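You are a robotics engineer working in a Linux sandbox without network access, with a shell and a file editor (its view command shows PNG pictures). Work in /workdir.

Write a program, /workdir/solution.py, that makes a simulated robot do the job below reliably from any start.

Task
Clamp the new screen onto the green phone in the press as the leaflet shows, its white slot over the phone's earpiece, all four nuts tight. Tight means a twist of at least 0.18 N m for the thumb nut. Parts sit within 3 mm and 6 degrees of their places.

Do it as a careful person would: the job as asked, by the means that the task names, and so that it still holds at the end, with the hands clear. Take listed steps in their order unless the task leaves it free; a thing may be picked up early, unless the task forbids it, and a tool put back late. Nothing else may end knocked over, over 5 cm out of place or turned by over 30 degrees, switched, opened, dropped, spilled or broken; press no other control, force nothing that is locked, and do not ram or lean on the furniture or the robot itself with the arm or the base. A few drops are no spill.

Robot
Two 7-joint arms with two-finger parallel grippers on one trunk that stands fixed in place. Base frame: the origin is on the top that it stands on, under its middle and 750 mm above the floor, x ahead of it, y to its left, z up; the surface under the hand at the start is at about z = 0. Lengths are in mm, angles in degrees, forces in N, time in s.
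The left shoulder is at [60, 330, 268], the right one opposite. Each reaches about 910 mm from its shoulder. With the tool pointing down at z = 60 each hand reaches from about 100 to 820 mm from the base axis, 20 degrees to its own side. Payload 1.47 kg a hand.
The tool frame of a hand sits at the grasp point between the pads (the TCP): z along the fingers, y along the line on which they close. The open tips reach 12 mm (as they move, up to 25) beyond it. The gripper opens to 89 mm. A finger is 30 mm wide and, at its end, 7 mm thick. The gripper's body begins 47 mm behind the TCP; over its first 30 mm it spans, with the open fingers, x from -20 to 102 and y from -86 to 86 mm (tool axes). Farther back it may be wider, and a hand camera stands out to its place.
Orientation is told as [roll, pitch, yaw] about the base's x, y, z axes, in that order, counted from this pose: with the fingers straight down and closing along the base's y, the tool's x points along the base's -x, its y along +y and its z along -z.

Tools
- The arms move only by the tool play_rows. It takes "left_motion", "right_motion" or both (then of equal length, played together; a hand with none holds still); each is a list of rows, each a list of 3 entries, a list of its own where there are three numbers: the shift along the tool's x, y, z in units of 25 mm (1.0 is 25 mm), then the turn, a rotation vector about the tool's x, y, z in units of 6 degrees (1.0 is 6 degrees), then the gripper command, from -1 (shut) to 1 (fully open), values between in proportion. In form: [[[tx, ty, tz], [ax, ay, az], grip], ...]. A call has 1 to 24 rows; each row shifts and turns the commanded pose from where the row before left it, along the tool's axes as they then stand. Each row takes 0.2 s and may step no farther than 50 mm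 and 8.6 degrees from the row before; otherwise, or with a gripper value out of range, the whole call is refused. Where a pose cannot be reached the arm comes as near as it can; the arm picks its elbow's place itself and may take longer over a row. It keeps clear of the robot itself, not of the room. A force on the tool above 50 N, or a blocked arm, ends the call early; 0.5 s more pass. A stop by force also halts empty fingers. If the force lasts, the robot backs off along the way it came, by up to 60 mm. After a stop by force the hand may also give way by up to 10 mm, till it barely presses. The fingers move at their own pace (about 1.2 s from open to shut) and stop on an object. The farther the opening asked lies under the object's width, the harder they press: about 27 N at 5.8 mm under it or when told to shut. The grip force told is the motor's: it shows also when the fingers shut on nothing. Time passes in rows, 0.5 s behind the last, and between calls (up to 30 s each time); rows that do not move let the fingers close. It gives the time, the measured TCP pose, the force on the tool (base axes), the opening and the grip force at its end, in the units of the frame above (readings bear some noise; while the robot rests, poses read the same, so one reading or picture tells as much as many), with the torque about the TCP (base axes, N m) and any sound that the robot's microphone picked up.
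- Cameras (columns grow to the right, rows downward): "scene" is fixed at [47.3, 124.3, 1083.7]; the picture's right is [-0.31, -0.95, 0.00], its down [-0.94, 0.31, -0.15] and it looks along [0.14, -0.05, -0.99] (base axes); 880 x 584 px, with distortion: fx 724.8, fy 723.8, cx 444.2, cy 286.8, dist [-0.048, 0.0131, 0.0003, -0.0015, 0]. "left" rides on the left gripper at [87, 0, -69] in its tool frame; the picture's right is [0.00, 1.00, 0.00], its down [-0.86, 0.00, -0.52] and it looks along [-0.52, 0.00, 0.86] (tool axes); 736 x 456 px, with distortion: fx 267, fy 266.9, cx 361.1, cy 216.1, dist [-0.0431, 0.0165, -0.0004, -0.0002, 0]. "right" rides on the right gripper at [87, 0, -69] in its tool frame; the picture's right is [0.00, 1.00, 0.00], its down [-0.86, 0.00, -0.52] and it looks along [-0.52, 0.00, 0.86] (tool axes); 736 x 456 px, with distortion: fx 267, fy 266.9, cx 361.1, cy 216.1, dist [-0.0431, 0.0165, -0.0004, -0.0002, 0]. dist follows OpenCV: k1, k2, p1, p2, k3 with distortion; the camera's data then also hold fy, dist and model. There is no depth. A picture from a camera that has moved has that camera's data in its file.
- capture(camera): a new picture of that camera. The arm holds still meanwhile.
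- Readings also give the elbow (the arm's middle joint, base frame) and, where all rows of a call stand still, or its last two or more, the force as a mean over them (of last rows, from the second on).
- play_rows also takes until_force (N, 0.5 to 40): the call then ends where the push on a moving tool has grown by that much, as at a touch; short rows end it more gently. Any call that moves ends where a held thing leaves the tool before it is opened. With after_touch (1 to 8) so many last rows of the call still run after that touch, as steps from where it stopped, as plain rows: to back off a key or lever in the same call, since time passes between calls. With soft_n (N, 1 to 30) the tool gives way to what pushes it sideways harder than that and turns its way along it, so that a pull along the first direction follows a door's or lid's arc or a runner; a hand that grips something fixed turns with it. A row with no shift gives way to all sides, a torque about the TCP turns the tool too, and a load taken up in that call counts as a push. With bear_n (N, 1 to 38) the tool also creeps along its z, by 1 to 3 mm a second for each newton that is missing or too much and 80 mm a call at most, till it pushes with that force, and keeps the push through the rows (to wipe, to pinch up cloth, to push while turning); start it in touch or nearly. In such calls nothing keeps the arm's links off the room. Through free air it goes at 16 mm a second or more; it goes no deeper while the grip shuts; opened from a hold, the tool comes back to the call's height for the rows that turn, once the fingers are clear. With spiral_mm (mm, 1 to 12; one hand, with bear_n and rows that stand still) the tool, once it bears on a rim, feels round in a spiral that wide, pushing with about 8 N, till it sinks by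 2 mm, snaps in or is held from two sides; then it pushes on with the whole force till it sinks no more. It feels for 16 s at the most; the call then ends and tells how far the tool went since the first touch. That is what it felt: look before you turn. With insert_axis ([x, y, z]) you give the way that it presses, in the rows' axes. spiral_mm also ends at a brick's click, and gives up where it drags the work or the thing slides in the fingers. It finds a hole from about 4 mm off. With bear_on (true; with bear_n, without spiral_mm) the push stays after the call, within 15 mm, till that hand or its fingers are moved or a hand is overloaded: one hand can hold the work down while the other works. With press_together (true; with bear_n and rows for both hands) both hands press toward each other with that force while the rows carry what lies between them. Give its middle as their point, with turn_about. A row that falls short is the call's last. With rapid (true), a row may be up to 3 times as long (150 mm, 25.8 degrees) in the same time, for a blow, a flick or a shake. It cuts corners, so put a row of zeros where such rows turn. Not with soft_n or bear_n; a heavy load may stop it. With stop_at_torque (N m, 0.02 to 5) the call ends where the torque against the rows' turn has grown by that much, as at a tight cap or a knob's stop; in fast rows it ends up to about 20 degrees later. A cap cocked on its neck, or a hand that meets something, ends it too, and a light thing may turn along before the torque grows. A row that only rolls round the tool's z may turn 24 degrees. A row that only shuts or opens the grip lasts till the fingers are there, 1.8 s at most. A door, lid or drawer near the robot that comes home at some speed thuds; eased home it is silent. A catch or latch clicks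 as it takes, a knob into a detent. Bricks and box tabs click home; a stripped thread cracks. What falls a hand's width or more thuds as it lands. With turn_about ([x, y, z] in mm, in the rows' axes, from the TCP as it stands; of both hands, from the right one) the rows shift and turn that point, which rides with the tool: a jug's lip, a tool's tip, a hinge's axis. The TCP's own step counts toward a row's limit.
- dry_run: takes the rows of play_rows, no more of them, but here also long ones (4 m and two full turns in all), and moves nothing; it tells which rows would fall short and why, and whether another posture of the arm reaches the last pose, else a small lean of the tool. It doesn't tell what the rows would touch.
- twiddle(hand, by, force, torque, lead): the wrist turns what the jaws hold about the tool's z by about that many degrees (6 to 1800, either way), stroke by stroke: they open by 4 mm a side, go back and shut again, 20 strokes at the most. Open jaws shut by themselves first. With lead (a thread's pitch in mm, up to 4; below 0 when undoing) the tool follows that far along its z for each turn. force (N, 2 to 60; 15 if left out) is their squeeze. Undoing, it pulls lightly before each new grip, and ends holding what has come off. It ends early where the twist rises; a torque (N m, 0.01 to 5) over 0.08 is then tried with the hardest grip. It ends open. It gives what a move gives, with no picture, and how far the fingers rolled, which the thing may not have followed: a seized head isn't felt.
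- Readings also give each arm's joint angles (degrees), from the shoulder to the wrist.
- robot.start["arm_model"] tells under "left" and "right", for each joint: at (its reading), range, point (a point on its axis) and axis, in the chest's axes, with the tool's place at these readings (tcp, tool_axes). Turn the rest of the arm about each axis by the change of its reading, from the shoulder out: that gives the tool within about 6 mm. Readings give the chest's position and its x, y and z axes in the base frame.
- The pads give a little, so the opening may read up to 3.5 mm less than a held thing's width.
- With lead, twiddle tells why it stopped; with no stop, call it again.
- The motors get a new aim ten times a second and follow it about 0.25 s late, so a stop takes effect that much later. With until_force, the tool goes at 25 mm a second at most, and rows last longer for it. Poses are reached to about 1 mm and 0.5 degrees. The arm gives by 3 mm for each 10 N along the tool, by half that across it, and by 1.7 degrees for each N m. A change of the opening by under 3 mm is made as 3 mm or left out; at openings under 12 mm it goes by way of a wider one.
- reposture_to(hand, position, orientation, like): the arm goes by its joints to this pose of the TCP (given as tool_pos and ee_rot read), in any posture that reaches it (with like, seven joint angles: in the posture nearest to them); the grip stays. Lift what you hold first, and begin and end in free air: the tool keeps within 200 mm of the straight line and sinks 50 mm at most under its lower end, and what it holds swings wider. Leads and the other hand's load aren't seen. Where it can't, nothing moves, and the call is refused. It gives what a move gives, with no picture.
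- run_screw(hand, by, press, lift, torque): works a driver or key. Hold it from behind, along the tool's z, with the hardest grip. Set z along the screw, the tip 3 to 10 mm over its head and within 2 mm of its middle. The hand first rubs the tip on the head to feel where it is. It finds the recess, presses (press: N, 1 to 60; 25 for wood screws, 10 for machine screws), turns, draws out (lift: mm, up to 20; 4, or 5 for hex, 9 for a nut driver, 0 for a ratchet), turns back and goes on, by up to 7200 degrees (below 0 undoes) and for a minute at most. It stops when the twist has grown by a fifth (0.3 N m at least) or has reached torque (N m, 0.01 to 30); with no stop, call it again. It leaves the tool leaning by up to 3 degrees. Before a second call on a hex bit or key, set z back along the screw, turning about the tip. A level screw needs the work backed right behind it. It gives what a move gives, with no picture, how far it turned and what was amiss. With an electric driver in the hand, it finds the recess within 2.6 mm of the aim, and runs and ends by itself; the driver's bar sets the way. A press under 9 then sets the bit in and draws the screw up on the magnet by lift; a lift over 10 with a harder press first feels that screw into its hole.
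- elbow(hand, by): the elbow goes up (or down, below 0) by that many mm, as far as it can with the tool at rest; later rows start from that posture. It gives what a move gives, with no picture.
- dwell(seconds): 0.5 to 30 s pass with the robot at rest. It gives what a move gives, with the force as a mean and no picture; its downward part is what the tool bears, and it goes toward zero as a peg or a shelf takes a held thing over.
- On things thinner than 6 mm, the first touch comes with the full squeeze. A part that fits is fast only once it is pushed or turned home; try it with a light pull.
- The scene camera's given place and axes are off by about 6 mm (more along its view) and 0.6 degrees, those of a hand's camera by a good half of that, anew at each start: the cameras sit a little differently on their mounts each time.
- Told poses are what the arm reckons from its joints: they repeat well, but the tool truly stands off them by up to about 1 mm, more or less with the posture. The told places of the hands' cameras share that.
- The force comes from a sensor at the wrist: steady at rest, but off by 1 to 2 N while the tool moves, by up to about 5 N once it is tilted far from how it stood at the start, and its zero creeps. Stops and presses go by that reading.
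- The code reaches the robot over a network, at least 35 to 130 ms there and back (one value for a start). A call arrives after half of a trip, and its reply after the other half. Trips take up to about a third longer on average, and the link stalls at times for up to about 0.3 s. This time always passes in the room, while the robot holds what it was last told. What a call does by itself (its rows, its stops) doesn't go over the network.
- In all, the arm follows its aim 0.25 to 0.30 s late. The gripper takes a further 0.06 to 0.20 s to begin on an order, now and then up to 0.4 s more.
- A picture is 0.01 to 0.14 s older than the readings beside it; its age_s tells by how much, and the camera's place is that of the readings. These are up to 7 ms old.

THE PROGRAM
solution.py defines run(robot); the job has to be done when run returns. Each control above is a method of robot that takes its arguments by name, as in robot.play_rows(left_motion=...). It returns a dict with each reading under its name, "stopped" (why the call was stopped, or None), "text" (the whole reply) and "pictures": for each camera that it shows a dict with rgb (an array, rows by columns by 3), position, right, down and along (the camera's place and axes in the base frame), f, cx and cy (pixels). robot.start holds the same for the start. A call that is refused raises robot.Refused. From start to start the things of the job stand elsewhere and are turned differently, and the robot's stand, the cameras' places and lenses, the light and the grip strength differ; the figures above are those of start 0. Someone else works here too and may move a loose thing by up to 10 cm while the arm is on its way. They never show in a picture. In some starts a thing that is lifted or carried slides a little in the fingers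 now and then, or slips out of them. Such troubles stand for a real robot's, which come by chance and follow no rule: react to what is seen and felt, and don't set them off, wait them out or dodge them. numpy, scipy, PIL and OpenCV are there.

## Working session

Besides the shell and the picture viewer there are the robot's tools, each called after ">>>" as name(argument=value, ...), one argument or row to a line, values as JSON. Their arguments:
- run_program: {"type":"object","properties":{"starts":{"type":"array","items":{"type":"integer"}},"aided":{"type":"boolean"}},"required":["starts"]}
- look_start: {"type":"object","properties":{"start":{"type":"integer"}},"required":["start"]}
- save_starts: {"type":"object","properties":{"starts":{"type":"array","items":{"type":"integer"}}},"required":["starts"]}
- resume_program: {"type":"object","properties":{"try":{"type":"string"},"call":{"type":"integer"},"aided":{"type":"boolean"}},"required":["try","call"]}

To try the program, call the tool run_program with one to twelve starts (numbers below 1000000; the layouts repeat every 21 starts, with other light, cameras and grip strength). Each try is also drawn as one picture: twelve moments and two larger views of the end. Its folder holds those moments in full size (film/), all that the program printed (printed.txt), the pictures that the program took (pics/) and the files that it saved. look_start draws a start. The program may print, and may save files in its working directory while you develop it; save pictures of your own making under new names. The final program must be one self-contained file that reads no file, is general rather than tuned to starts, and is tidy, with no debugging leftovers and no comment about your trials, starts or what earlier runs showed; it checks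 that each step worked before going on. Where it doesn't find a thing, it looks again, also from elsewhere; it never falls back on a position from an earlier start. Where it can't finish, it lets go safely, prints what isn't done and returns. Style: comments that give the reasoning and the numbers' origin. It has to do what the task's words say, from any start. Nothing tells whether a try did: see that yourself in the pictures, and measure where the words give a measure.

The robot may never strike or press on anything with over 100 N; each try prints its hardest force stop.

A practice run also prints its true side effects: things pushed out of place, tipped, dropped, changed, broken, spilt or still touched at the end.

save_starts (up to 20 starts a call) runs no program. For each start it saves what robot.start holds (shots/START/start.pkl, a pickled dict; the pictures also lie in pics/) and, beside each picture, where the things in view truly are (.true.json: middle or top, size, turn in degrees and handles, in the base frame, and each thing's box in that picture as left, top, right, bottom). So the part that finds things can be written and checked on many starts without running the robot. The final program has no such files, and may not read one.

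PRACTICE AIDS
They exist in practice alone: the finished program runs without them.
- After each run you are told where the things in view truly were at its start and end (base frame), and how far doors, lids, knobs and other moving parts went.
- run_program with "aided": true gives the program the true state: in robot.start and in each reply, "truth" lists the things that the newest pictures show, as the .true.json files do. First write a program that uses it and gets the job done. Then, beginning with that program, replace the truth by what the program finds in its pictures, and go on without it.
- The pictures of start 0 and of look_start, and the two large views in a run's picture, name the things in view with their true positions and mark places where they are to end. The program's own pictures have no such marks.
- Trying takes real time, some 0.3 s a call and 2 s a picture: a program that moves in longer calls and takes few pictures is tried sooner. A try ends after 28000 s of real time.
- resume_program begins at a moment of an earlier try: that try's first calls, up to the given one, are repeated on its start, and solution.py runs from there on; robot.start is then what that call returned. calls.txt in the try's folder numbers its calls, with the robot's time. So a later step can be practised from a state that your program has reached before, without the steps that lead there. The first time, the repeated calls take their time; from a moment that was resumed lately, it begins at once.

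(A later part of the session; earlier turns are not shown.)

>>> run_program(
  starts=[21,22,2,3,4,5,6,7,8,9,10],
  aided=true,
)

```text
start 21: the program ran to its end; ended at 40 s after 22 calls; force stops 0; side effects: none; picture: runs/010_start21/film.png
truly, at the start (base frame, mm): press base middle [397.0, 226.0, 32.0], turned -5.0 degrees; corner stop middle [88.0, 110.0, 10.0], turned 123.0 degrees; corner stop middle [187.0, 290.0, 10.0], turned -121.0 degrees; corner stop middle [317.0, 479.0, 10.0], turned -166.0 degrees; corner stop middle [203.0, 222.0, 10.0], turned -112.0 degrees; silicone pad middle [440.0, 57.0, 3.0], turned -71.0 degrees; new screen middle [354.0, 380.0, 13.0], turned -90.0 degrees; press plate middle [504.0, 427.0, 5.0], turned 178.0 degrees; clamp bar middle [287.0, 52.0, 6.0], turned 159.0 degrees; clamp bar middle [160.0, -99.0, 6.0], turned 131.0 degrees; thick washer middle [242.0, -97.0, 12.0], turned -90.0 degrees; thick washer middle [292.0, -97.0, 12.0], turned -90.0 degrees; thick washer middle [342.0, -97.0, 12.0], turned -90.0 degrees; thick washer middle [392.0, -97.0, 12.0], turned -90.0 degrees; thumb nut middle [451.0, -81.0, 8.0], turned 16.0 degrees; thumb nut middle [188.0, -211.0, 8.0], turned 48.0 degrees
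truly, at the end (base frame, mm): press base middle [397.0, 226.0, 32.0], turned -5.0 degrees; corner stop middle [88.0, 110.0, 10.0], turned 123.0 degrees; corner stop middle [187.0, 290.0, 10.0], turned -121.0 degrees; corner stop middle [317.0, 479.0, 10.0], turned -166.0 degrees; corner stop middle [203.0, 222.0, 10.0], turned -112.0 degrees; silicone pad middle [440.0, 57.0, 3.0], turned -71.0 degrees; screenless phone middle [202.0, 449.0, 4.0], turned -115.0 degrees; new screen middle [354.0, 380.0, 13.0], turned -90.0 degrees; press plate middle [504.0, 427.0, 5.0], turned 178.0 degrees; clamp bar middle [287.0, 52.0, 6.0], turned 159.0 degrees; clamp bar middle [160.0, -99.0, 6.0], turned 131.0 degrees; thick washer middle [242.0, -97.0, 12.0], turned -90.0 degrees; thick washer middle [292.0, -97.0, 12.0], turned -90.0 degrees; thick washer middle [342.0, -97.0, 12.0], turned -90.0 degrees; thick washer middle [392.0, -97.0, 12.0], turned -90.0 degrees; thumb nut middle [451.0, -81.0, 8.0], turned 16.0 degrees

start 22: the program ran to its end; ended at 40 s after 23 calls; force stops 0; side effects: none; picture: runs/010_start22/film.png
truly, at the start (base frame, mm): press base middle [345.0, 363.0, 32.0], turned 140.0 degrees; corner stop middle [435.0, 65.0, 10.0], turned -86.0 degrees; corner stop middle [303.0, 169.0, 10.0], turned -65.0 degrees; corner stop middle [181.0, 451.0, 10.0], turned 180.0 degrees; corner stop middle [174.0, 385.0, 10.0], turned -38.0 degrees; silicone pad middle [462.0, 165.0, 3.0], turned -88.0 degrees; screenless phone middle [159.0, 569.0, 4.0], turned -176.0 degrees; new screen middle [354.0, 580.0, 13.0], turned -90.0 degrees; press plate middle [440.0, 581.0, 5.0], turned -111.0 degrees; clamp bar middle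 [337.0, 225.0, 6.0], turned -90.0 degrees; clamp bar middle [68.0, 203.0, 6.0], turned -108.0 degrees; thick washer middle [242.0, 103.0, 12.0], turned -90.0 degrees; thick washer middle [306.0, 103.0, 12.0], turned -92.0 degrees; thick washer middle [342.0, 103.0, 12.0], turned -90.0 degrees; thick washer middle [392.0, 103.0, 12.0], turned -90.0 degrees; thumb nut middle [377.0, -67.0, 8.0], turned 98.0 degrees
truly, at the end (base frame, mm): press base middle [345.0, 363.0, 32.0], turned 140.0 degrees; corner stop middle [435.0, 65.0, 10.0], turned -86.0 degrees; corner stop middle [303.0, 169.0, 10.0], turned -65.0 degrees; corner stop middle [181.0, 451.0, 10.0], turned 180.0 degrees; corner stop middle [174.0, 385.0, 10.0], turned -38.0 degrees; silicone pad middle [462.0, 165.0, 3.0], turned -88.0 degrees; screenless phone middle [159.0, 569.0, 4.0], turned -176.0 degrees; new screen middle [354.0, 580.0, 13.0], turned -90.0 degrees; press plate middle [440.0, 581.0, 5.0], turned -111.0 degrees; clamp bar middle [337.0, 225.0, 6.0], turned -90.0 degrees; clamp bar middle [68.0, 203.0, 6.0], turned -108.0 degrees; thick washer middle [242.0, 103.0, 12.0], turned -90.0 degrees; thick washer middle [306.0, 103.0, 12.0], turned -92.0 degrees; thick washer middle [342.0, 103.0, 12.0], turned -90.0 degrees; thick washer middle [392.0, 103.0, 12.0], turned -90.0 degrees; thumb nut middle [82.0, 62.0, 8.0], turned 100.0 degrees

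start 2: the program ran to its end; ended at 38 s after 22 calls; force stops 0; side effects: none; picture: runs/010_start2/film.png
truly, at the start (base frame, mm): press base middle [361.0, 297.0, 32.0], turned -99.0 degrees; corner stop middle [460.0, 73.0, 10.0], turned 16.0 degrees; corner stop middle [162.0, 297.0, 10.0], turned -167.0 degrees; corner stop middle [126.0, -75.0, 10.0], turned 42.0 degrees; corner stop middle [225.0, 346.0, 10.0], turned 98.0 degrees; silicone pad middle [556.0, -25.0, 3.0], turned 74.0 degrees; screenless phone middle [224.0, 536.0, 4.0], turned -131.0 degrees; new screen middle [354.0, 480.0, 13.0], turned -90.0 degrees; press plate middle [477.0, 603.0, 5.0], turned 44.0 degrees; clamp bar middle [284.0, 97.0, 6.0], turned -9.0 degrees; clamp bar middle [130.0, 79.0, 6.0], turned -40.0 degrees; thick washer middle [242.0, 3.0, 12.0], turned -90.0 degrees; thick washer middle [292.0, 3.0, 12.0], turned -90.0 degrees; thick washer middle [342.0, 3.0, 12.0], turned -90.0 degrees; thick washer middle [392.0, 3.0, 12.0], turned -90.0 degrees; thumb nut middle [235.0, -173.0, 8.0], turned 39.0 degrees
truly, at the end (base frame, mm): press base middle [361.0, 297.0, 32.0], turned -99.0 degrees; corner stop middle [460.0, 73.0, 10.0], turned 16.0 degrees; corner stop middle [162.0, 297.0, 10.0], turned -167.0 degrees; corner stop middle [126.0, -75.0, 10.0], turned 42.0 degrees; corner stop middle [225.0, 346.0, 10.0], turned 98.0 degrees; silicone pad middle [556.0, -25.0, 3.0], turned 74.0 degrees; screenless phone middle [224.0, 536.0, 4.0], turned -131.0 degrees; new screen middle [354.0, 480.0, 13.0], turned -90.0 degrees; press plate middle [477.0, 603.0, 5.0], turned 44.0 degrees; clamp bar middle [284.0, 97.0, 6.0], turned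 -9.0 degrees; clamp bar middle [130.0, 79.0, 6.0], turned -40.0 degrees; thick washer middle [242.0, 3.0, 12.0], turned -90.0 degrees; thick washer middle [292.0, 3.0, 12.0], turned -90.0 degrees; thick washer middle [342.0, 3.0, 12.0], turned -90.0 degrees; thick washer middle [392.0, 3.0, 12.0], turned -90.0 degrees; thumb nut middle [235.0, -173.0, 8.0], turned 39.0 degrees

start 3: the program ran to its end; ended at 39 s after 22 calls; force stops 0; side effects: none; picture: runs/010_start3/film.png
truly, at the start (base frame, mm): press base middle [325.0, 378.0, 32.0], turned -88.0 degrees; corner stop middle [468.0, 283.0, 10.0], turned 124.0 degrees; corner stop middle [281.0, 208.0, 10.0], turned 112.0 degrees; corner stop middle [188.0, 478.0, 10.0], turned -119.0 degrees; corner stop middle [194.0, 294.0, 10.0], turned -168.0 degrees; silicone pad middle [466.0, 172.0, 3.0], turned -89.0 degrees; new screen middle [354.0, 580.0, 13.0], turned -90.0 degrees; press plate middle [488.0, 666.0, 5.0], turned 55.0 degrees; clamp bar middle [130.0, 189.0, 6.0], turned 36.0 degrees; clamp bar middle [342.0, -13.0, 6.0], turned -91.0 degrees; thick washer middle [242.0, 103.0, 12.0], turned -90.0 degrees; thick washer middle [292.0, 103.0, 12.0], turned -90.0 degrees; thick washer middle [342.0, 103.0, 12.0], turned -90.0 degrees; thick washer middle [392.0, 103.0, 12.0], turned -90.0 degrees; thumb nut middle [110.0, 76.0, 8.0], turned -106.0 degrees; thumb nut middle [471.0, 71.0, 8.0], turned -32.0 degrees
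truly, at the end (base frame, mm): press base middle [325.0, 378.0, 32.0], turned -88.0 degrees; corner stop middle [468.0, 283.0, 10.0], turned 124.0 degrees; corner stop middle [281.0, 208.0, 10.0], turned 112.0 degrees; corner stop middle [188.0, 478.0, 10.0], turned -119.0 degrees; corner stop middle [194.0, 294.0, 10.0], turned -168.0 degrees; silicone pad middle [466.0, 172.0, 3.0], turned -89.0 degrees; screenless phone middle [182.0, 594.0, 4.0], turned 73.0 degrees; new screen middle [354.0, 580.0, 13.0], turned -90.0 degrees; press plate middle [488.0, 666.0, 5.0], turned 55.0 degrees; clamp bar middle [130.0, 189.0, 6.0], turned 36.0 degrees; clamp bar middle [342.0, -13.0, 6.0], turned -91.0 degrees; thick washer middle [242.0, 103.0, 12.0], turned -90.0 degrees; thick washer middle [292.0, 103.0, 12.0], turned -90.0 degrees; thick washer middle [342.0, 103.0, 12.0], turned -90.0 degrees; thick washer middle [392.0, 103.0, 12.0], turned -90.0 degrees; thumb nut middle [110.0, 76.0, 8.0], turned -106.0 degrees

start 4: the program ran to its end; ended at 37 s after 22 calls; force stops 0; side effects: none; picture: runs/010_start4/film.png
truly, at the start (base frame, mm): press base middle [368.0, 370.0, 32.0], turned -57.0 degrees; corner stop middle [68.0, 152.0, 10.0], turned 2.0 degrees; corner stop middle [119.0, 446.0, 10.0], turned 130.0 degrees; corner stop middle [212.0, 365.0, 10.0], turned -64.0 degrees; corner stop middle [187.0, 274.0, 10.0], turned 26.0 degrees; silicone pad middle [375.0, 156.0, 3.0], turned -8.0 degrees; screenless phone middle [229.0, 551.0, 4.0], turned 6.0 degrees; new screen middle [349.0, 575.0, 13.0], turned -92.0 degrees; press plate middle [469.0, 682.0, 5.0], turned 165.0 degrees; clamp bar middle [341.0, 226.0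, 6.0], turned -91.0 degrees; clamp bar middle [143.0, 219.0, 6.0], turned -95.0 degrees; thick washer middle [242.0, 103.0, 12.0], turned -90.0 degrees; thick washer middle [292.0, 103.0, 12.0], turned -90.0 degrees; thick washer middle [342.0, 103.0, 12.0], turned -90.0 degrees; thick washer middle [381.0, 102.0, 12.0], turned -92.0 degrees; thumb nut middle [127.0, 46.0, 8.0], turned -105.0 degrees
truly, at the end (base frame, mm): press base middle [368.0, 370.0, 32.0], turned -57.0 degrees; corner stop middle [68.0, 152.0, 10.0], turned 2.0 degrees; corner stop middle [119.0, 446.0, 10.0], turned 130.0 degrees; corner stop middle [212.0, 365.0, 10.0], turned -64.0 degrees; corner stop middle [187.0, 274.0, 10.0], turned 26.0 degrees; silicone pad middle [375.0, 156.0, 3.0], turned -8.0 degrees; screenless phone middle [229.0, 551.0, 4.0], turned 6.0 degrees; new screen middle [349.0, 575.0, 13.0], turned -92.0 degrees; press plate middle [469.0, 682.0, 5.0], turned 165.0 degrees; clamp bar middle [341.0, 226.0, 6.0], turned -91.0 degrees; clamp bar middle [143.0, 219.0, 6.0], turned -95.0 degrees; thick washer middle [242.0, 103.0, 12.0], turned -90.0 degrees; thick washer middle [292.0, 103.0, 12.0], turned -90.0 degrees; thick washer middle [342.0, 103.0, 12.0], turned -90.0 degrees; thick washer middle [381.0, 102.0, 12.0], turned -92.0 degrees; thumb nut middle [127.0, 46.0, 8.0], turned -105.0 degrees

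start 5: the program ran to its end; ended at 38 s after 22 calls; force stops 0; side effects: none; picture: runs/010_start5/film.png
truly, at the start (base frame, mm): press base middle [357.0, 375.0, 32.0], turned -90.0 degrees; corner stop middle [216.0, 507.0, 10.0], turned -148.0 degrees; corner stop middle [183.0, 429.0, 10.0], turned 103.0 degrees; corner stop middle [473.0, 343.0, 10.0], turned 32.0 degrees; corner stop middle [284.0, 509.0, 10.0], turned 76.0 degrees; silicone pad middle [467.0, 170.0, 3.0], turned -90.0 degrees; screenless phone middle [103.0, 524.0, 4.0], turned 101.0 degrees; new screen middle [354.0, 580.0, 13.0], turned -90.0 degrees; press plate middle [440.0, 575.0, 5.0], turned -90.0 degrees; clamp bar middle [360.0, 203.0, 6.0], turned -41.0 degrees; clamp bar middle [178.0, 223.0, 6.0], turned 136.0 degrees; thick washer middle [247.0, 102.0, 12.0], turned -87.0 degrees; thick washer middle [292.0, 103.0, 12.0], turned -90.0 degrees; thick washer middle [342.0, 103.0, 12.0], turned -90.0 degrees; thick washer middle [392.0, 103.0, 12.0], turned -90.0 degrees; thumb nut middle [283.0, 40.0, 8.0], turned 99.0 degrees
truly, at the end (base frame, mm): press base middle [357.0, 375.0, 32.0], turned -90.0 degrees; corner stop middle [216.0, 507.0, 10.0], turned -148.0 degrees; corner stop middle [183.0, 429.0, 10.0], turned 103.0 degrees; corner stop middle [473.0, 343.0, 10.0], turned 32.0 degrees; corner stop middle [284.0, 509.0, 10.0], turned 76.0 degrees; silicone pad middle [467.0, 170.0, 3.0], turned -90.0 degrees; screenless phone middle [103.0, 524.0, 4.0], turned 101.0 degrees; new screen middle [354.0, 580.0, 13.0], turned -90.0 degrees; press plate middle [440.0, 575.0, 5.0], turned -90.0 degrees; clamp bar middle [360.0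, 203.0, 6.0], turned -41.0 degrees; clamp bar middle [178.0, 223.0, 6.0], turned 136.0 degrees; thick washer middle [247.0, 102.0, 12.0], turned -87.0 degrees; thick washer middle [292.0, 103.0, 12.0], turned -90.0 degrees; thick washer middle [342.0, 103.0, 12.0], turned -90.0 degrees; thick washer middle [392.0, 103.0, 12.0], turned -90.0 degrees; thumb nut middle [283.0, 40.0, 8.0], turned 99.0 degrees

start 6: the program ran to its end; ended at 40 s after 23 calls; force stops 0; side effects: none; picture: runs/010_start6/film.png
truly, at the start (base frame, mm): press base middle [318.0, 65.0, 32.0], turned 77.0 degrees; corner stop middle [181.0, -242.0, 10.0], turned -141.0 degrees; corner stop middle [112.0, -156.0, 10.0], turned 151.0 degrees; corner stop middle [100.0, -2.0, 10.0], turned 146.0 degrees; corner stop middle [190.0, 66.0, 10.0], turned 38.0 degrees; silicone pad middle [464.0, -100.0, 3.0], turned -91.0 degrees; screenless phone middle [273.0, 271.0, 4.0], turned -92.0 degrees; new screen middle [354.0, 280.0, 13.0], turned -90.0 degrees; press plate middle [415.0, 422.0, 5.0], turned -3.0 degrees; clamp bar middle [346.0, -86.0, 6.0], turned -95.0 degrees; clamp bar middle [327.0, -143.0, 6.0], turned -97.0 degrees; thick washer middle [242.0, -197.0, 12.0], turned -90.0 degrees; thick washer middle [292.0, -197.0, 12.0], turned -90.0 degrees; thick washer middle [342.0, -197.0, 12.0], turned -90.0 degrees; thick washer middle [392.0, -197.0, 12.0], turned -90.0 degrees; thumb nut middle [213.0, -107.0, 8.0], turned 81.0 degrees
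truly, at the end (base frame, mm): press base middle [318.0, 65.0, 32.0], turned 77.0 degrees; corner stop middle [181.0, -242.0, 10.0], turned -141.0 degrees; corner stop middle [112.0, -156.0, 10.0], turned 151.0 degrees; corner stop middle [100.0, -2.0, 10.0], turned 146.0 degrees; corner stop middle [190.0, 66.0, 10.0], turned 38.0 degrees; silicone pad middle [464.0, -100.0, 3.0], turned -91.0 degrees; screenless phone middle [273.0, 271.0, 4.0], turned -92.0 degrees; new screen middle [354.0, 280.0, 13.0], turned -90.0 degrees; press plate middle [415.0, 422.0, 5.0], turned -3.0 degrees; clamp bar middle [346.0, -86.0, 6.0], turned -95.0 degrees; clamp bar middle [327.0, -143.0, 6.0], turned -97.0 degrees; thick washer middle [242.0, -197.0, 12.0], turned -90.0 degrees; thick washer middle [292.0, -197.0, 12.0], turned -90.0 degrees; thick washer middle [342.0, -197.0, 12.0], turned -90.0 degrees; thick washer middle [392.0, -197.0, 12.0], turned -90.0 degrees; thumb nut middle [213.0, -107.0, 8.0], turned 81.0 degrees

start 7: the program ran to its end; ended at 39 s after 22 calls; force stops 0; side effects: none; picture: runs/010_start7/film.png
truly, at the start (base frame, mm): press base middle [357.0, 399.0, 32.0], turned -91.0 degrees; corner stop middle [285.0, 196.0, 10.0], turned 84.0 degrees; corner stop middle [222.0, 364.0, 10.0], turned 11.0 degrees; corner stop middle [230.0, 453.0, 10.0], turned 69.0 degrees; corner stop middle [437.0, 175.0, 10.0], turned -150.0 degrees; silicone pad middle [557.0, 59.0, 3.0], turned -66.0 degrees; new screen middle [354.0, 580.0, 13.0], turned -90.0 degrees; press plate middle [454.0, 583.0, 5.0], turned -94.0 degrees; clamp bar middle [474.0, 383.0, 6.0], turned -172.0 degrees; clamp bar middle [150.0,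 337.0, 6.0], turned 170.0 degrees; thick washer middle [242.0, 103.0, 12.0], turned -90.0 degrees; thick washer middle [292.0, 103.0, 12.0], turned -90.0 degrees; thick washer middle [342.0, 103.0, 12.0], turned -90.0 degrees; thick washer middle [392.0, 103.0, 12.0], turned -90.0 degrees; thumb nut middle [65.0, 106.0, 8.0], turned -40.0 degrees; thumb nut middle [268.0, 8.0, 8.0], turned 173.0 degrees
truly, at the end (base frame, mm): press base middle [357.0, 399.0, 32.0], turned -91.0 degrees; corner stop middle [285.0, 196.0, 10.0], turned 84.0 degrees; corner stop middle [222.0, 364.0, 10.0], turned 11.0 degrees; corner stop middle [230.0, 453.0, 10.0], turned 69.0 degrees; corner stop middle [437.0, 175.0, 10.0], turned -150.0 degrees; silicone pad middle [557.0, 59.0, 3.0], turned -66.0 degrees; screenless phone middle [113.0, 584.0, 4.0], turned -168.0 degrees; new screen middle [354.0, 580.0, 13.0], turned -90.0 degrees; press plate middle [454.0, 583.0, 5.0], turned -94.0 degrees; clamp bar middle [474.0, 383.0, 6.0], turned -172.0 degrees; clamp bar middle [150.0, 337.0, 6.0], turned 170.0 degrees; thick washer middle [242.0, 103.0, 12.0], turned -90.0 degrees; thick washer middle [292.0, 103.0, 12.0], turned -90.0 degrees; thick washer middle [342.0, 103.0, 12.0], turned -90.0 degrees; thick washer middle [392.0, 103.0, 12.0], turned -90.0 degrees; thumb nut middle [65.0, 106.0, 8.0], turned -40.0 degrees

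start 8: the program ran to its end; ended at 38 s after 21 calls; force stops 0; side effects: none; picture: runs/010_start8/film.png
truly, at the start (base frame, mm): press base middle [353.0, 287.0, 32.0], turned 96.0 degrees; corner stop middle [195.0, 55.0, 10.0], turned 76.0 degrees; corner stop middle [264.0, 126.0, 10.0], turned -166.0 degrees; corner stop middle [260.0, 463.0, 10.0], turned 73.0 degrees; corner stop middle [181.0, 346.0, 10.0], turned 135.0 degrees; silicone pad middle [456.0, 55.0, 3.0], turned -83.0 degrees; screenless phone middle [210.0, 584.0, 4.0], turned 55.0 degrees; new screen middle [354.0, 480.0, 13.0], turned -90.0 degrees; press plate middle [453.0, 505.0, 5.0], turned -64.0 degrees; clamp bar middle [125.0, 433.0, 6.0], turned -76.0 degrees; clamp bar middle [84.0, 213.0, 6.0], turned -108.0 degrees; thick washer middle [242.0, 3.0, 12.0], turned -90.0 degrees; thick washer middle [292.0, 3.0, 12.0], turned -90.0 degrees; thick washer middle [342.0, 3.0, 12.0], turned -90.0 degrees; thick washer middle [392.0, 3.0, 12.0], turned -90.0 degrees; thumb nut middle [333.0, -52.0, 8.0], turned 16.0 degrees
truly, at the end (base frame, mm): press base middle [353.0, 287.0, 32.0], turned 96.0 degrees; corner stop middle [195.0, 55.0, 10.0], turned 76.0 degrees; corner stop middle [264.0, 126.0, 10.0], turned -166.0 degrees; corner stop middle [260.0, 463.0, 10.0], turned 73.0 degrees; corner stop middle [181.0, 346.0, 10.0], turned 135.0 degrees; silicone pad middle [456.0, 55.0, 3.0], turned -83.0 degrees; screenless phone middle [210.0, 584.0, 4.0], turned 55.0 degrees; new screen middle [354.0, 480.0, 13.0], turned -90.0 degrees; press plate middle [453.0, 505.0, 5.0], turned -64.0 degrees; clamp bar middle [125.0, 433.0, 6.0], turned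 -76.0 degrees; clamp bar middle [84.0, 213.0, 6.0], turned -108.0 degrees; thick washer middle [242.0, 3.0, 12.0], turned -90.0 degrees; thick washer middle [292.0, 3.0, 12.0], turned -90.0 degrees; thick washer middle [342.0, 3.0, 12.0], turned -90.0 degrees; thick washer middle [392.0, 3.0, 12.0], turned -90.0 degrees; thumb nut middle [333.0, -52.0, 8.0], turned 16.0 degrees

start 9: the program ran to its end; ended at 37 s after 21 calls; force stops 0; side effects: none; picture: runs/010_start9/film.png
truly, at the start (base frame, mm): press base middle [344.0, 258.0, 32.0], turned -91.0 degrees; corner stop middle [196.0, 163.0, 10.0], turned -136.0 degrees; corner stop middle [450.0, 246.0, 10.0], turned -70.0 degrees; corner stop middle [230.0, 226.0, 10.0], turned 7.0 degrees; silicone pad middle [506.0, -65.0, 3.0], turned -131.0 degrees; screenless phone middle [189.0, 500.0, 4.0], turned 115.0 degrees; new screen middle [354.0, 480.0, 13.0], turned -90.0 degrees; press plate middle [515.0, 549.0, 5.0], turned 157.0 degrees; clamp bar middle [422.0, 130.0, 6.0], turned -87.0 degrees; clamp bar middle [325.0, 62.0, 6.0], turned -87.0 degrees; thick washer middle [245.0, 3.0, 12.0], turned -87.0 degrees; thick washer middle [292.0, 3.0, 12.0], turned -90.0 degrees; thick washer middle [342.0, 3.0, 12.0], turned -90.0 degrees; thick washer middle [392.0, 3.0, 12.0], turned -90.0 degrees; thumb nut middle [96.0, 41.0, 8.0], turned 138.0 degrees; thumb nut middle [222.0, -97.0, 8.0], turned -82.0 degrees
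truly, at the end (base frame, mm): press base middle [344.0, 258.0, 32.0], turned -91.0 degrees; corner stop middle [196.0, 163.0, 10.0], turned -136.0 degrees; corner stop middle [450.0, 246.0, 10.0], turned -70.0 degrees; corner stop middle [159.0, 299.0, 10.0], turned -76.0 degrees; corner stop middle [230.0, 226.0, 10.0], turned 7.0 degrees; silicone pad middle [506.0, -65.0, 3.0], turned -131.0 degrees; screenless phone middle [189.0, 500.0, 4.0], turned 115.0 degrees; new screen middle [354.0, 480.0, 13.0], turned -90.0 degrees; press plate middle [515.0, 549.0, 5.0], turned 157.0 degrees; clamp bar middle [422.0, 130.0, 6.0], turned -87.0 degrees; clamp bar middle [325.0, 62.0, 6.0], turned -87.0 degrees; thick washer middle [245.0, 3.0, 12.0], turned -87.0 degrees; thick washer middle [292.0, 3.0, 12.0], turned -90.0 degrees; thick washer middle [342.0, 3.0, 12.0], turned -90.0 degrees; thick washer middle [392.0, 3.0, 12.0], turned -90.0 degrees; thumb nut middle [96.0, 41.0, 8.0], turned 138.0 degrees

start 10: the program ran to its end; ended at 38 s after 21 calls; force stops 0; side effects: none; picture: runs/010_start10/film.png
truly, at the start (base frame, mm): press base middle [346.0, 318.0, 32.0], turned -103.0 degrees; corner stop middle [172.0, 260.0, 10.0], turned 0.0 degrees; corner stop middle [164.0, 445.0, 10.0], turned 129.0 degrees; silicone pad middle [497.0, 42.0, 3.0], turned -24.0 degrees; screenless phone middle [265.0, 551.0, 4.0], turned -84.0 degrees; new screen middle [353.0, 526.0, 13.0], turned -88.0 degrees; press plate middle [449.0, 516.0, 5.0], turned -90.0 degrees; clamp bar middle [342.0, 168.0, 6.0], turned -87.0 degrees; clamp bar middle [340.0, 111.0, 6.0], turned -87.0 degrees; thick washer middle [242.0, 53.0, 12.0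], turned -90.0 degrees; thick washer middle [292.0, 53.0, 12.0], turned -90.0 degrees; thick washer middle [342.0, 53.0, 12.0], turned -90.0 degrees; thick washer middle [392.0, 53.0, 12.0], turned -90.0 degrees; thumb nut middle [307.0, -26.0, 8.0], turned 120.0 degrees; thumb nut middle [200.0, -38.0, 8.0], turned -150.0 degrees; thumb nut middle [65.0, 90.0, 8.0], turned 163.0 degrees
truly, at the end (base frame, mm): press base middle [346.0, 318.0, 32.0], turned -103.0 degrees; corner stop middle [172.0, 260.0, 10.0], turned 0.0 degrees; corner stop middle [164.0, 445.0, 10.0], turned 129.0 degrees; corner stop middle [157.0, 317.0, 10.0], turned -115.0 degrees; corner stop middle [161.0, 522.0, 10.0], turned 100.0 degrees; silicone pad middle [497.0, 42.0, 3.0], turned -24.0 degrees; screenless phone middle [265.0, 551.0, 4.0], turned -84.0 degrees; new screen middle [353.0, 526.0, 13.0], turned -88.0 degrees; press plate middle [449.0, 516.0, 5.0], turned -90.0 degrees; clamp bar middle [342.0, 168.0, 6.0], turned -87.0 degrees; clamp bar middle [340.0, 111.0, 6.0], turned -87.0 degrees; thick washer middle [242.0, 53.0, 12.0], turned -90.0 degrees; thick washer middle [292.0, 53.0, 12.0], turned -90.0 degrees; thick washer middle [342.0, 53.0, 12.0], turned -90.0 degrees; thick washer middle [392.0, 53.0, 12.0], turned -90.0 degrees; thumb nut middle [307.0, -26.0, 8.0], turned 120.0 degrees
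```

>>> run_program(
  starts=[11,33,13,14,15,16,17,18,19,20],
  aided=true,
)

```text
start 11: the program ran to its end; ended at 38 s after 22 calls; force stops 0; side effects: none; picture: runs/011_start11/film.png
truly, at the start (base frame, mm): press base middle [321.0, 64.0, 32.0], turned 14.0 degrees; corner stop middle [248.0, -67.0, 10.0], turned -123.0 degrees; corner stop middle [136.0, -9.0, 10.0], turned 113.0 degrees; corner stop middle [161.0, -69.0, 10.0], turned -117.0 degrees; corner stop middle [136.0, 143.0, 10.0], turned 122.0 degrees; silicone pad middle [465.0, -142.0, 3.0], turned -93.0 degrees; screenless phone middle [187.0, 267.0, 4.0], turned -83.0 degrees; new screen middle [354.0, 280.0, 13.0], turned -90.0 degrees; press plate middle [458.0, 409.0, 5.0], turned -81.0 degrees; clamp bar middle [83.0, -153.0, 6.0], turned 105.0 degrees; clamp bar middle [344.0, -141.0, 6.0], turned -81.0 degrees; thick washer middle [242.0, -197.0, 12.0], turned -90.0 degrees; thick washer middle [292.0, -197.0, 12.0], turned -90.0 degrees; thick washer middle [342.0, -197.0, 12.0], turned -90.0 degrees; thick washer middle [392.0, -197.0, 12.0], turned -90.0 degrees; thumb nut middle [151.0, 60.0, 8.0], turned 49.0 degrees
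truly, at the end (base frame, mm): press base middle [321.0, 64.0, 32.0], turned 14.0 degrees; corner stop middle [248.0, -67.0, 10.0], turned -123.0 degrees; corner stop middle [136.0, -9.0, 10.0], turned 113.0 degrees; corner stop middle [161.0, -69.0, 10.0], turned -117.0 degrees; corner stop middle [136.0, 143.0, 10.0], turned 122.0 degrees; silicone pad middle [465.0, -142.0, 3.0], turned -93.0 degrees; screenless phone middle [187.0, 267.0, 4.0], turned -83.0 degrees; new screen middle [354.0, 280.0, 13.0], turned -90.0 degrees; press plate middle [458.0, 409.0, 5.0], turned -81.0 degrees; clamp bar middle [83.0, -153.0, 6.0], turned 105.0 degrees; clamp bar middle [344.0, -141.0, 6.0], turned -81.0 degrees; thick washer middle [242.0, -197.0, 12.0], turned -90.0 degrees; thick washer middle [292.0, -197.0, 12.0], turned -90.0 degrees; thick washer middle [342.0, -197.0, 12.0], turned -90.0 degrees; thick washer middle [392.0, -197.0, 12.0], turned -90.0 degrees; thumb nut middle [151.0, 60.0, 8.0], turned 49.0 degrees

start 33: the program ran to its end; ended at 41 s after 22 calls; force stops 0; side effects: none; picture: runs/011_start33/film.png
truly, at the start (base frame, mm): press base middle [148.0, -111.0, 32.0], turned 175.0 degrees; corner stop middle [142.0, 21.0, 10.0], turned -75.0 degrees; corner stop middle [242.0, -351.0, 10.0], turned -24.0 degrees; corner stop middle [184.0, -262.0, 10.0], turned -96.0 degrees; corner stop middle [202.0, 6.0, 10.0], turned -114.0 degrees; silicone pad middle [464.0, -210.0, 3.0], turned -93.0 degrees; screenless phone middle [198.0, 213.0, 4.0], turned -85.0 degrees; new screen middle [354.0, 180.0, 13.0], turned -90.0 degrees; press plate middle [452.0, 125.0, 5.0], turned -76.0 degrees; clamp bar middle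 [351.0, -162.0, 6.0], turned -91.0 degrees; clamp bar middle [424.0, -96.0, 6.0], turned -106.0 degrees; thick washer middle [242.0, -297.0, 12.0], turned -90.0 degrees; thick washer middle [292.0, -297.0, 12.0], turned -90.0 degrees; thick washer middle [342.0, -297.0, 12.0], turned -90.0 degrees; thick washer middle [392.0, -297.0, 12.0], turned -90.0 degrees; thumb nut middle [389.0, -410.0, 8.0], turned 159.0 degrees
truly, at the end (base frame, mm): press base middle [148.0, -111.0, 32.0], turned 175.0 degrees; corner stop middle [142.0, 21.0, 10.0], turned -75.0 degrees; corner stop middle [242.0, -351.0, 10.0], turned -24.0 degrees; corner stop middle [184.0, -262.0, 10.0], turned -96.0 degrees; corner stop middle [202.0, 6.0, 10.0], turned -114.0 degrees; silicone pad middle [464.0, -210.0, 3.0], turned -93.0 degrees; screenless phone middle [198.0, 213.0, 4.0], turned -85.0 degrees; new screen middle [354.0, 180.0, 13.0], turned -90.0 degrees; press plate middle [452.0, 125.0, 5.0], turned -76.0 degrees; clamp bar middle [351.0, -162.0, 6.0], turned -91.0 degrees; clamp bar middle [424.0, -96.0, 6.0], turned -106.0 degrees; thick washer middle [242.0, -297.0, 12.0], turned -90.0 degrees; thick washer middle [292.0, -297.0, 12.0], turned -90.0 degrees; thick washer middle [342.0, -297.0, 12.0], turned -90.0 degrees; thick washer middle [392.0, -297.0, 12.0], turned -90.0 degrees; thumb nut middle [389.0, -410.0, 8.0], turned 159.0 degrees

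start 13: the program ran to its end; ended at 39 s after 22 calls; force stops 0; side effects: none; picture: runs/011_start13/film.png
truly, at the start (base frame, mm): press base middle [321.0, 293.0, 32.0], turned -81.0 degrees; corner stop middle [258.0, -74.0, 10.0], turned 63.0 degrees; corner stop middle [228.0, 445.0, 10.0], turned -2.0 degrees; corner stop middle [457.0, 413.0, 10.0], turned -111.0 degrees; corner stop middle [184.0, 135.0, 10.0], turned -12.0 degrees; silicone pad middle [465.0, 175.0, 3.0], turned -102.0 degrees; screenless phone middle [184.0, 583.0, 4.0], turned 22.0 degrees; new screen middle [354.0, 480.0, 13.0], turned -90.0 degrees; press plate middle [494.0, 604.0, 5.0], turned 80.0 degrees; clamp bar middle [153.0, 230.0, 6.0], turned -82.0 degrees; clamp bar middle [310.0, 96.0, 6.0], turned -67.0 degrees; thick washer middle [242.0, 3.0, 12.0], turned -90.0 degrees; thick washer middle [292.0, 3.0, 12.0], turned -90.0 degrees; thick washer middle [342.0, 3.0, 12.0], turned -90.0 degrees; thick washer middle [392.0, 3.0, 12.0], turned -90.0 degrees; thumb nut middle [50.0, 147.0, 8.0], turned -83.0 degrees
truly, at the end (base frame, mm): press base middle [321.0, 293.0, 32.0], turned -81.0 degrees; corner stop middle [258.0, -74.0, 10.0], turned 63.0 degrees; corner stop middle [228.0, 445.0, 10.0], turned -2.0 degrees; corner stop middle [457.0, 413.0, 10.0], turned -111.0 degrees; corner stop middle [184.0, 135.0, 10.0], turned -12.0 degrees; silicone pad middle [465.0, 175.0, 3.0], turned -102.0 degrees; screenless phone middle [184.0, 583.0, 4.0], turned 22.0 degrees; new screen middle [354.0, 480.0, 13.0], turned -90.0 degrees; press plate middle [494.0, 604.0, 5.0], turned 80.0 degrees; clamp bar middle [153.0, 230.0,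 6.0], turned -82.0 degrees; clamp bar middle [310.0, 96.0, 6.0], turned -67.0 degrees; thick washer middle [242.0, 3.0, 12.0], turned -90.0 degrees; thick washer middle [292.0, 3.0, 12.0], turned -90.0 degrees; thick washer middle [342.0, 3.0, 12.0], turned -90.0 degrees; thick washer middle [392.0, 3.0, 12.0], turned -90.0 degrees; thumb nut middle [50.0, 147.0, 8.0], turned -83.0 degrees

start 14: the program ran to its end; ended at 38 s after 22 calls; force stops 0; side effects: none; picture: runs/011_start14/film.png
truly, at the start (base frame, mm): press base middle [394.0, 256.0, 32.0], turned 79.0 degrees; corner stop middle [224.0, 370.0, 10.0], turned -130.0 degrees; corner stop middle [241.0, 288.0, 10.0], turned -66.0 degrees; corner stop middle [122.0, 237.0, 10.0], turned -99.0 degrees; silicone pad middle [464.0, 52.0, 3.0], turned 74.0 degrees; screenless phone middle [282.0, 486.0, 4.0], turned 72.0 degrees; new screen middle [354.0, 480.0, 13.0], turned -90.0 degrees; press plate middle [379.0, 640.0, 5.0], turned -173.0 degrees; clamp bar middle [224.0, 192.0, 6.0], turned 128.0 degrees; clamp bar middle [99.0, -125.0, 6.0], turned 155.0 degrees; thick washer middle [242.0, 3.0, 12.0], turned -90.0 degrees; thick washer middle [292.0, 3.0, 12.0], turned -90.0 degrees; thick washer middle [354.0, 3.0, 12.0], turned -89.0 degrees; thick washer middle [392.0, 3.0, 12.0], turned -90.0 degrees; thumb nut middle [564.0, -68.0, 8.0], turned -118.0 degrees; thumb nut middle [139.0, 55.0, 8.0], turned 161.0 degrees
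truly, at the end (base frame, mm): press base middle [394.0, 256.0, 32.0], turned 79.0 degrees; corner stop middle [224.0, 370.0, 10.0], turned -130.0 degrees; corner stop middle [241.0, 288.0, 10.0], turned -66.0 degrees; corner stop middle [191.0, 541.0, 10.0], turned -92.0 degrees; corner stop middle [122.0, 237.0, 10.0], turned -99.0 degrees; silicone pad middle [464.0, 52.0, 3.0], turned 74.0 degrees; screenless phone middle [282.0, 486.0, 4.0], turned 72.0 degrees; new screen middle [354.0, 480.0, 13.0], turned -90.0 degrees; press plate middle [379.0, 640.0, 5.0], turned -173.0 degrees; clamp bar middle [224.0, 192.0, 6.0], turned 128.0 degrees; clamp bar middle [99.0, -125.0, 6.0], turned 155.0 degrees; thick washer middle [242.0, 3.0, 12.0], turned -90.0 degrees; thick washer middle [292.0, 3.0, 12.0], turned -90.0 degrees; thick washer middle [354.0, 3.0, 12.0], turned -89.0 degrees; thick washer middle [392.0, 3.0, 12.0], turned -90.0 degrees; thumb nut middle [564.0, -68.0, 8.0], turned -118.0 degrees

start 15: the program ran to its end; ended at 39 s after 23 calls; force stops 0; side effects: none; picture: runs/011_start15/film.png
truly, at the start (base frame, mm): press base middle [375.0, 291.0, 32.0], turned -146.0 degrees; corner stop middle [394.0, -89.0, 10.0], turned -162.0 degrees; corner stop middle [190.0, 364.0, 10.0], turned 165.0 degrees; corner stop middle [75.0, 164.0, 10.0], turned -177.0 degrees; corner stop middle [203.0, 100.0, 10.0], turned -93.0 degrees; silicone pad middle [467.0, 70.0, 3.0], turned -90.0 degrees; screenless phone middle [195.0, 534.0, 4.0], turned 134.0 degrees; new screen middle [354.0, 480.0, 13.0], turned -90.0 degrees; press plate middle [444.0, 514.0, 5.0], turned -101.0 degrees; clamp bar middle [178.0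, 217.0, 6.0], turned 50.0 degrees; clamp bar middle [220.0, -104.0, 6.0], turned -92.0 degrees; thick washer middle [242.0, 3.0, 12.0], turned -90.0 degrees; thick washer middle [292.0, 3.0, 12.0], turned -90.0 degrees; thick washer middle [342.0, 3.0, 12.0], turned -90.0 degrees; thick washer middle [392.0, 3.0, 12.0], turned -90.0 degrees; thumb nut middle [329.0, -92.0, 8.0], turned 29.0 degrees
truly, at the end (base frame, mm): press base middle [375.0, 291.0, 32.0], turned -146.0 degrees; corner stop middle [394.0, -89.0, 10.0], turned -162.0 degrees; corner stop middle [190.0, 364.0, 10.0], turned 165.0 degrees; corner stop middle [75.0, 164.0, 10.0], turned -177.0 degrees; corner stop middle [203.0, 100.0, 10.0], turned -93.0 degrees; silicone pad middle [467.0, 70.0, 3.0], turned -90.0 degrees; screenless phone middle [195.0, 534.0, 4.0], turned 134.0 degrees; new screen middle [354.0, 480.0, 13.0], turned -90.0 degrees; press plate middle [444.0, 514.0, 5.0], turned -101.0 degrees; clamp bar middle [178.0, 217.0, 6.0], turned 50.0 degrees; clamp bar middle [220.0, -104.0, 6.0], turned -92.0 degrees; thick washer middle [242.0, 3.0, 12.0], turned -90.0 degrees; thick washer middle [292.0, 3.0, 12.0], turned -90.0 degrees; thick washer middle [342.0, 3.0, 12.0], turned -90.0 degrees; thick washer middle [392.0, 3.0, 12.0], turned -90.0 degrees; thumb nut middle [329.0, -92.0, 8.0], turned 29.0 degrees

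start 16: the program ran to its end; ended at 40 s after 22 calls; force stops 0; side effects: none; picture: runs/011_start16/film.png
truly, at the start (base frame, mm): press base middle [397.0, 264.0, 32.0], turned -100.0 degrees; corner stop middle [101.0, 85.0, 10.0], turned 142.0 degrees; corner stop middle [325.0, -70.0, 10.0], turned -10.0 degrees; corner stop middle [281.0, 311.0, 10.0], turned 113.0 degrees; corner stop middle [150.0, 259.0, 10.0], turned 79.0 degrees; silicone pad middle [467.0, 70.0, 3.0], turned -90.0 degrees; screenless phone middle [155.0, 507.0, 4.0], turned -172.0 degrees; new screen middle [354.0, 480.0, 13.0], turned -90.0 degrees; press plate middle [490.0, 574.0, 5.0], turned 44.0 degrees; clamp bar middle [287.0, 109.0, 6.0], turned -86.0 degrees; clamp bar middle [293.0, 54.0, 6.0], turned 96.0 degrees; thick washer middle [242.0, 3.0, 12.0], turned -90.0 degrees; thick washer middle [302.0, 4.0, 12.0], turned -89.0 degrees; thick washer middle [342.0, 3.0, 12.0], turned -90.0 degrees; thick washer middle [392.0, 3.0, 12.0], turned -90.0 degrees; thumb nut middle [545.0, -42.0, 8.0], turned -28.0 degrees
truly, at the end (base frame, mm): press base middle [397.0, 264.0, 32.0], turned -100.0 degrees; corner stop middle [101.0, 85.0, 10.0], turned 142.0 degrees; corner stop middle [325.0, -70.0, 10.0], turned -10.0 degrees; corner stop middle [281.0, 311.0, 10.0], turned 113.0 degrees; corner stop middle [150.0, 259.0, 10.0], turned 79.0 degrees; silicone pad middle [467.0, 70.0, 3.0], turned -90.0 degrees; screenless phone middle [155.0, 507.0, 4.0], turned -172.0 degrees; new screen middle [354.0, 480.0, 13.0], turned -90.0 degrees; press plate middle [490.0, 574.0, 5.0], turned 44.0 degrees; clamp bar middle [287.0, 109.0,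 6.0], turned -86.0 degrees; clamp bar middle [293.0, 54.0, 6.0], turned 96.0 degrees; thick washer middle [242.0, 3.0, 12.0], turned -90.0 degrees; thick washer middle [302.0, 4.0, 12.0], turned -89.0 degrees; thick washer middle [342.0, 3.0, 12.0], turned -90.0 degrees; thick washer middle [392.0, 3.0, 12.0], turned -90.0 degrees; thumb nut middle [545.0, -42.0, 8.0], turned -28.0 degrees

start 17: the program ran to its end; ended at 38 s after 22 calls; force stops 0; side effects: none; picture: runs/011_start17/film.png
truly, at the start (base frame, mm): press base middle [326.0, 244.0, 32.0], turned -11.0 degrees; corner stop middle [58.0, 140.0, 10.0], turned -131.0 degrees; corner stop middle [50.0, 236.0, 10.0], turned -170.0 degrees; corner stop middle [93.0, -4.0, 10.0], turned -65.0 degrees; corner stop middle [178.0, 269.0, 10.0], turned 139.0 degrees; silicone pad middle [359.0, 63.0, 3.0], turned -90.0 degrees; screenless phone middle [180.0, 445.0, 4.0], turned -171.0 degrees; new screen middle [304.0, 430.0, 13.0], turned -90.0 degrees; press plate middle [425.0, 536.0, 5.0], turned -87.0 degrees; clamp bar middle [231.0, 95.0, 6.0], turned -123.0 degrees; clamp bar middle [212.0, -148.0, 6.0], turned 106.0 degrees; thick washer middle [192.0, -47.0, 12.0], turned -90.0 degrees; thick washer middle [242.0, -47.0, 12.0], turned -90.0 degrees; thick washer middle [304.0, -47.0, 12.0], turned -91.0 degrees; thick washer middle [342.0, -47.0, 12.0], turned -90.0 degrees; thumb nut middle [131.0, 133.0, 8.0], turned 172.0 degrees
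truly, at the end (base frame, mm): press base middle [326.0, 244.0, 32.0], turned -11.0 degrees; corner stop middle [58.0, 140.0, 10.0], turned -131.0 degrees; corner stop middle [50.0, 236.0, 10.0], turned -170.0 degrees; corner stop middle [93.0, -4.0, 10.0], turned -65.0 degrees; corner stop middle [178.0, 269.0, 10.0], turned 139.0 degrees; silicone pad middle [359.0, 63.0, 3.0], turned -90.0 degrees; screenless phone middle [180.0, 445.0, 4.0], turned -171.0 degrees; new screen middle [304.0, 430.0, 13.0], turned -90.0 degrees; press plate middle [425.0, 536.0, 5.0], turned -87.0 degrees; clamp bar middle [231.0, 95.0, 6.0], turned -123.0 degrees; clamp bar middle [212.0, -148.0, 6.0], turned 106.0 degrees; thick washer middle [192.0, -47.0, 12.0], turned -90.0 degrees; thick washer middle [242.0, -47.0, 12.0], turned -90.0 degrees; thick washer middle [304.0, -47.0, 12.0], turned -91.0 degrees; thick washer middle [342.0, -47.0, 12.0], turned -90.0 degrees; thumb nut middle [131.0, 133.0, 8.0], turned 172.0 degrees

start 18: the program ran to its end; ended at 37 s after 21 calls; force stops 0; side effects: none; picture: runs/011_start18/film.png
truly, at the start (base frame, mm): press base middle [299.0, 378.0, 32.0], turned -92.0 degrees; corner stop middle [191.0, 332.0, 10.0], turned -71.0 degrees; corner stop middle [108.0, 490.0, 10.0], turned 105.0 degrees; corner stop middle [65.0, 190.0, 10.0], turned -7.0 degrees; corner stop middle [164.0, 230.0, 10.0], turned -168.0 degrees; silicone pad middle [417.0, 170.0, 3.0], turned -90.0 degrees; screenless phone middle [154.0, 643.0, 4.0], turned 14.0 degrees; new screen middle [302.0, 583.0, 13.0], turned -94.0 degrees; press plate middle [411.0, 607.0, 5.0], turned -80.0 degrees; clamp bar middle [168.0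, 454.0, 6.0], turned -6.0 degrees; clamp bar middle [425.0, 314.0, 6.0], turned -30.0 degrees; thick washer middle [192.0, 103.0, 12.0], turned -90.0 degrees; thick washer middle [242.0, 103.0, 12.0], turned -90.0 degrees; thick washer middle [292.0, 103.0, 12.0], turned -90.0 degrees; thick washer middle [342.0, 103.0, 12.0], turned -90.0 degrees; thumb nut middle [483.0, 74.0, 8.0], turned -21.0 degrees
truly, at the end (base frame, mm): press base middle [299.0, 378.0, 32.0], turned -92.0 degrees; corner stop middle [191.0, 332.0, 10.0], turned -71.0 degrees; corner stop middle [108.0, 490.0, 10.0], turned 105.0 degrees; corner stop middle [65.0, 190.0, 10.0], turned -7.0 degrees; corner stop middle [164.0, 230.0, 10.0], turned -168.0 degrees; silicone pad middle [417.0, 170.0, 3.0], turned -90.0 degrees; screenless phone middle [154.0, 643.0, 4.0], turned 14.0 degrees; new screen middle [302.0, 583.0, 13.0], turned -94.0 degrees; press plate middle [411.0, 607.0, 5.0], turned -80.0 degrees; clamp bar middle [168.0, 454.0, 6.0], turned -6.0 degrees; clamp bar middle [425.0, 314.0, 6.0], turned -30.0 degrees; thick washer middle [192.0, 103.0, 12.0], turned -90.0 degrees; thick washer middle [242.0, 103.0, 12.0], turned -90.0 degrees; thick washer middle [292.0, 103.0, 12.0], turned -90.0 degrees; thick washer middle [342.0, 103.0, 12.0], turned -90.0 degrees; thumb nut middle [483.0, 74.0, 8.0], turned -21.0 degrees

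start 19: the program ran to its end; ended at 38 s after 21 calls; force stops 0; side effects: none; picture: runs/011_start19/film.png
truly, at the start (base frame, mm): press base middle [349.0, 284.0, 32.0], turned -90.0 degrees; corner stop middle [100.0, 78.0, 10.0], turned 86.0 degrees; corner stop middle [476.0, 265.0, 10.0], turned -83.0 degrees; corner stop middle [242.0, 376.0, 10.0], turned 101.0 degrees; corner stop middle [233.0, 213.0, 10.0], turned -119.0 degrees; silicone pad middle [467.0, 70.0, 3.0], turned -90.0 degrees; screenless phone middle [232.0, 491.0, 4.0], turned -95.0 degrees; new screen middle [354.0, 480.0, 13.0], turned -90.0 degrees; press plate middle [438.0, 477.0, 5.0], turned -97.0 degrees; clamp bar middle [324.0, 153.0, 6.0], turned 88.0 degrees; clamp bar middle [352.0, 60.0, 6.0], turned 106.0 degrees; thick washer middle [242.0, 3.0, 12.0], turned -90.0 degrees; thick washer middle [282.0, 3.0, 12.0], turned -92.0 degrees; thick washer middle [342.0, 3.0, 12.0], turned -90.0 degrees; thick washer middle [392.0, 3.0, 12.0], turned -90.0 degrees; thumb nut middle [258.0, -60.0, 8.0], turned -20.0 degrees
truly, at the end (base frame, mm): press base middle [349.0, 284.0, 32.0], turned -90.0 degrees; corner stop middle [100.0, 78.0, 10.0], turned 86.0 degrees; corner stop middle [476.0, 265.0, 10.0], turned -83.0 degrees; corner stop middle [242.0, 376.0, 10.0], turned 101.0 degrees; corner stop middle [233.0, 213.0, 10.0], turned -119.0 degrees; silicone pad middle [467.0, 70.0, 3.0], turned -90.0 degrees; screenless phone middle [232.0, 491.0, 4.0], turned -95.0 degrees; new screen middle [354.0, 480.0, 13.0], turned -90.0 degrees; press plate middle [438.0, 477.0, 5.0], turned -97.0 degrees; clamp bar middle [324.0, 153.0,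 6.0], turned 88.0 degrees; clamp bar middle [352.0, 60.0, 6.0], turned 106.0 degrees; thick washer middle [242.0, 3.0, 12.0], turned -90.0 degrees; thick washer middle [282.0, 3.0, 12.0], turned -92.0 degrees; thick washer middle [342.0, 3.0, 12.0], turned -90.0 degrees; thick washer middle [392.0, 3.0, 12.0], turned -90.0 degrees; thumb nut middle [258.0, -60.0, 8.0], turned -20.0 degrees

start 20: the program ran to its end; ended at 38 s after 22 calls; force stops 0; side effects: none; picture: runs/011_start20/film.png
truly, at the start (base frame, mm): press base middle [349.0, 207.0, 32.0], turned 177.0 degrees; corner stop middle [110.0, 127.0, 10.0], turned -18.0 degrees; corner stop middle [186.0, 148.0, 10.0], turned -153.0 degrees; corner stop middle [171.0, 283.0, 10.0], turned 52.0 degrees; silicone pad middle [459.0, -7.0, 3.0], turned -85.0 degrees; screenless phone middle [159.0, 458.0, 4.0], turned -24.0 degrees; new screen middle [350.0, 382.0, 13.0], turned -89.0 degrees; press plate middle [535.0, 463.0, 5.0], turned -111.0 degrees; clamp bar middle [333.0, 55.0, 6.0], turned -147.0 degrees; clamp bar middle [274.0, -55.0, 6.0], turned -89.0 degrees; thick washer middle [242.0, -97.0, 12.0], turned -90.0 degrees; thick washer middle [292.0, -97.0, 12.0], turned -90.0 degrees; thick washer middle [342.0, -97.0, 12.0], turned -90.0 degrees; thick washer middle [392.0, -97.0, 12.0], turned -90.0 degrees; thumb nut middle [375.0, -205.0, 8.0], turned -80.0 degrees; thumb nut middle [89.0, -186.0, 8.0], turned -43.0 degrees
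truly, at the end (base frame, mm): press base middle [349.0, 207.0, 32.0], turned 177.0 degrees; corner stop middle [110.0, 127.0, 10.0], turned -18.0 degrees; corner stop middle [155.0, 350.0, 10.0], turned 176.0 degrees; corner stop middle [186.0, 148.0, 10.0], turned -153.0 degrees; corner stop middle [171.0, 283.0, 10.0], turned 52.0 degrees; silicone pad middle [459.0, -7.0, 3.0], turned -85.0 degrees; screenless phone middle [159.0, 458.0, 4.0], turned -24.0 degrees; new screen middle [350.0, 382.0, 13.0], turned -89.0 degrees; press plate middle [535.0, 463.0, 5.0], turned -111.0 degrees; clamp bar middle [333.0, 55.0, 6.0], turned -147.0 degrees; clamp bar middle [274.0, -55.0, 6.0], turned -89.0 degrees; thick washer middle [242.0, -97.0, 12.0], turned -90.0 degrees; thick washer middle [292.0, -97.0, 12.0], turned -90.0 degrees; thick washer middle [342.0, -97.0, 12.0], turned -90.0 degrees; thick washer middle [392.0, -97.0, 12.0], turned -90.0 degrees; thumb nut middle [375.0, -205.0, 8.0], turned -80.0 degrees
```

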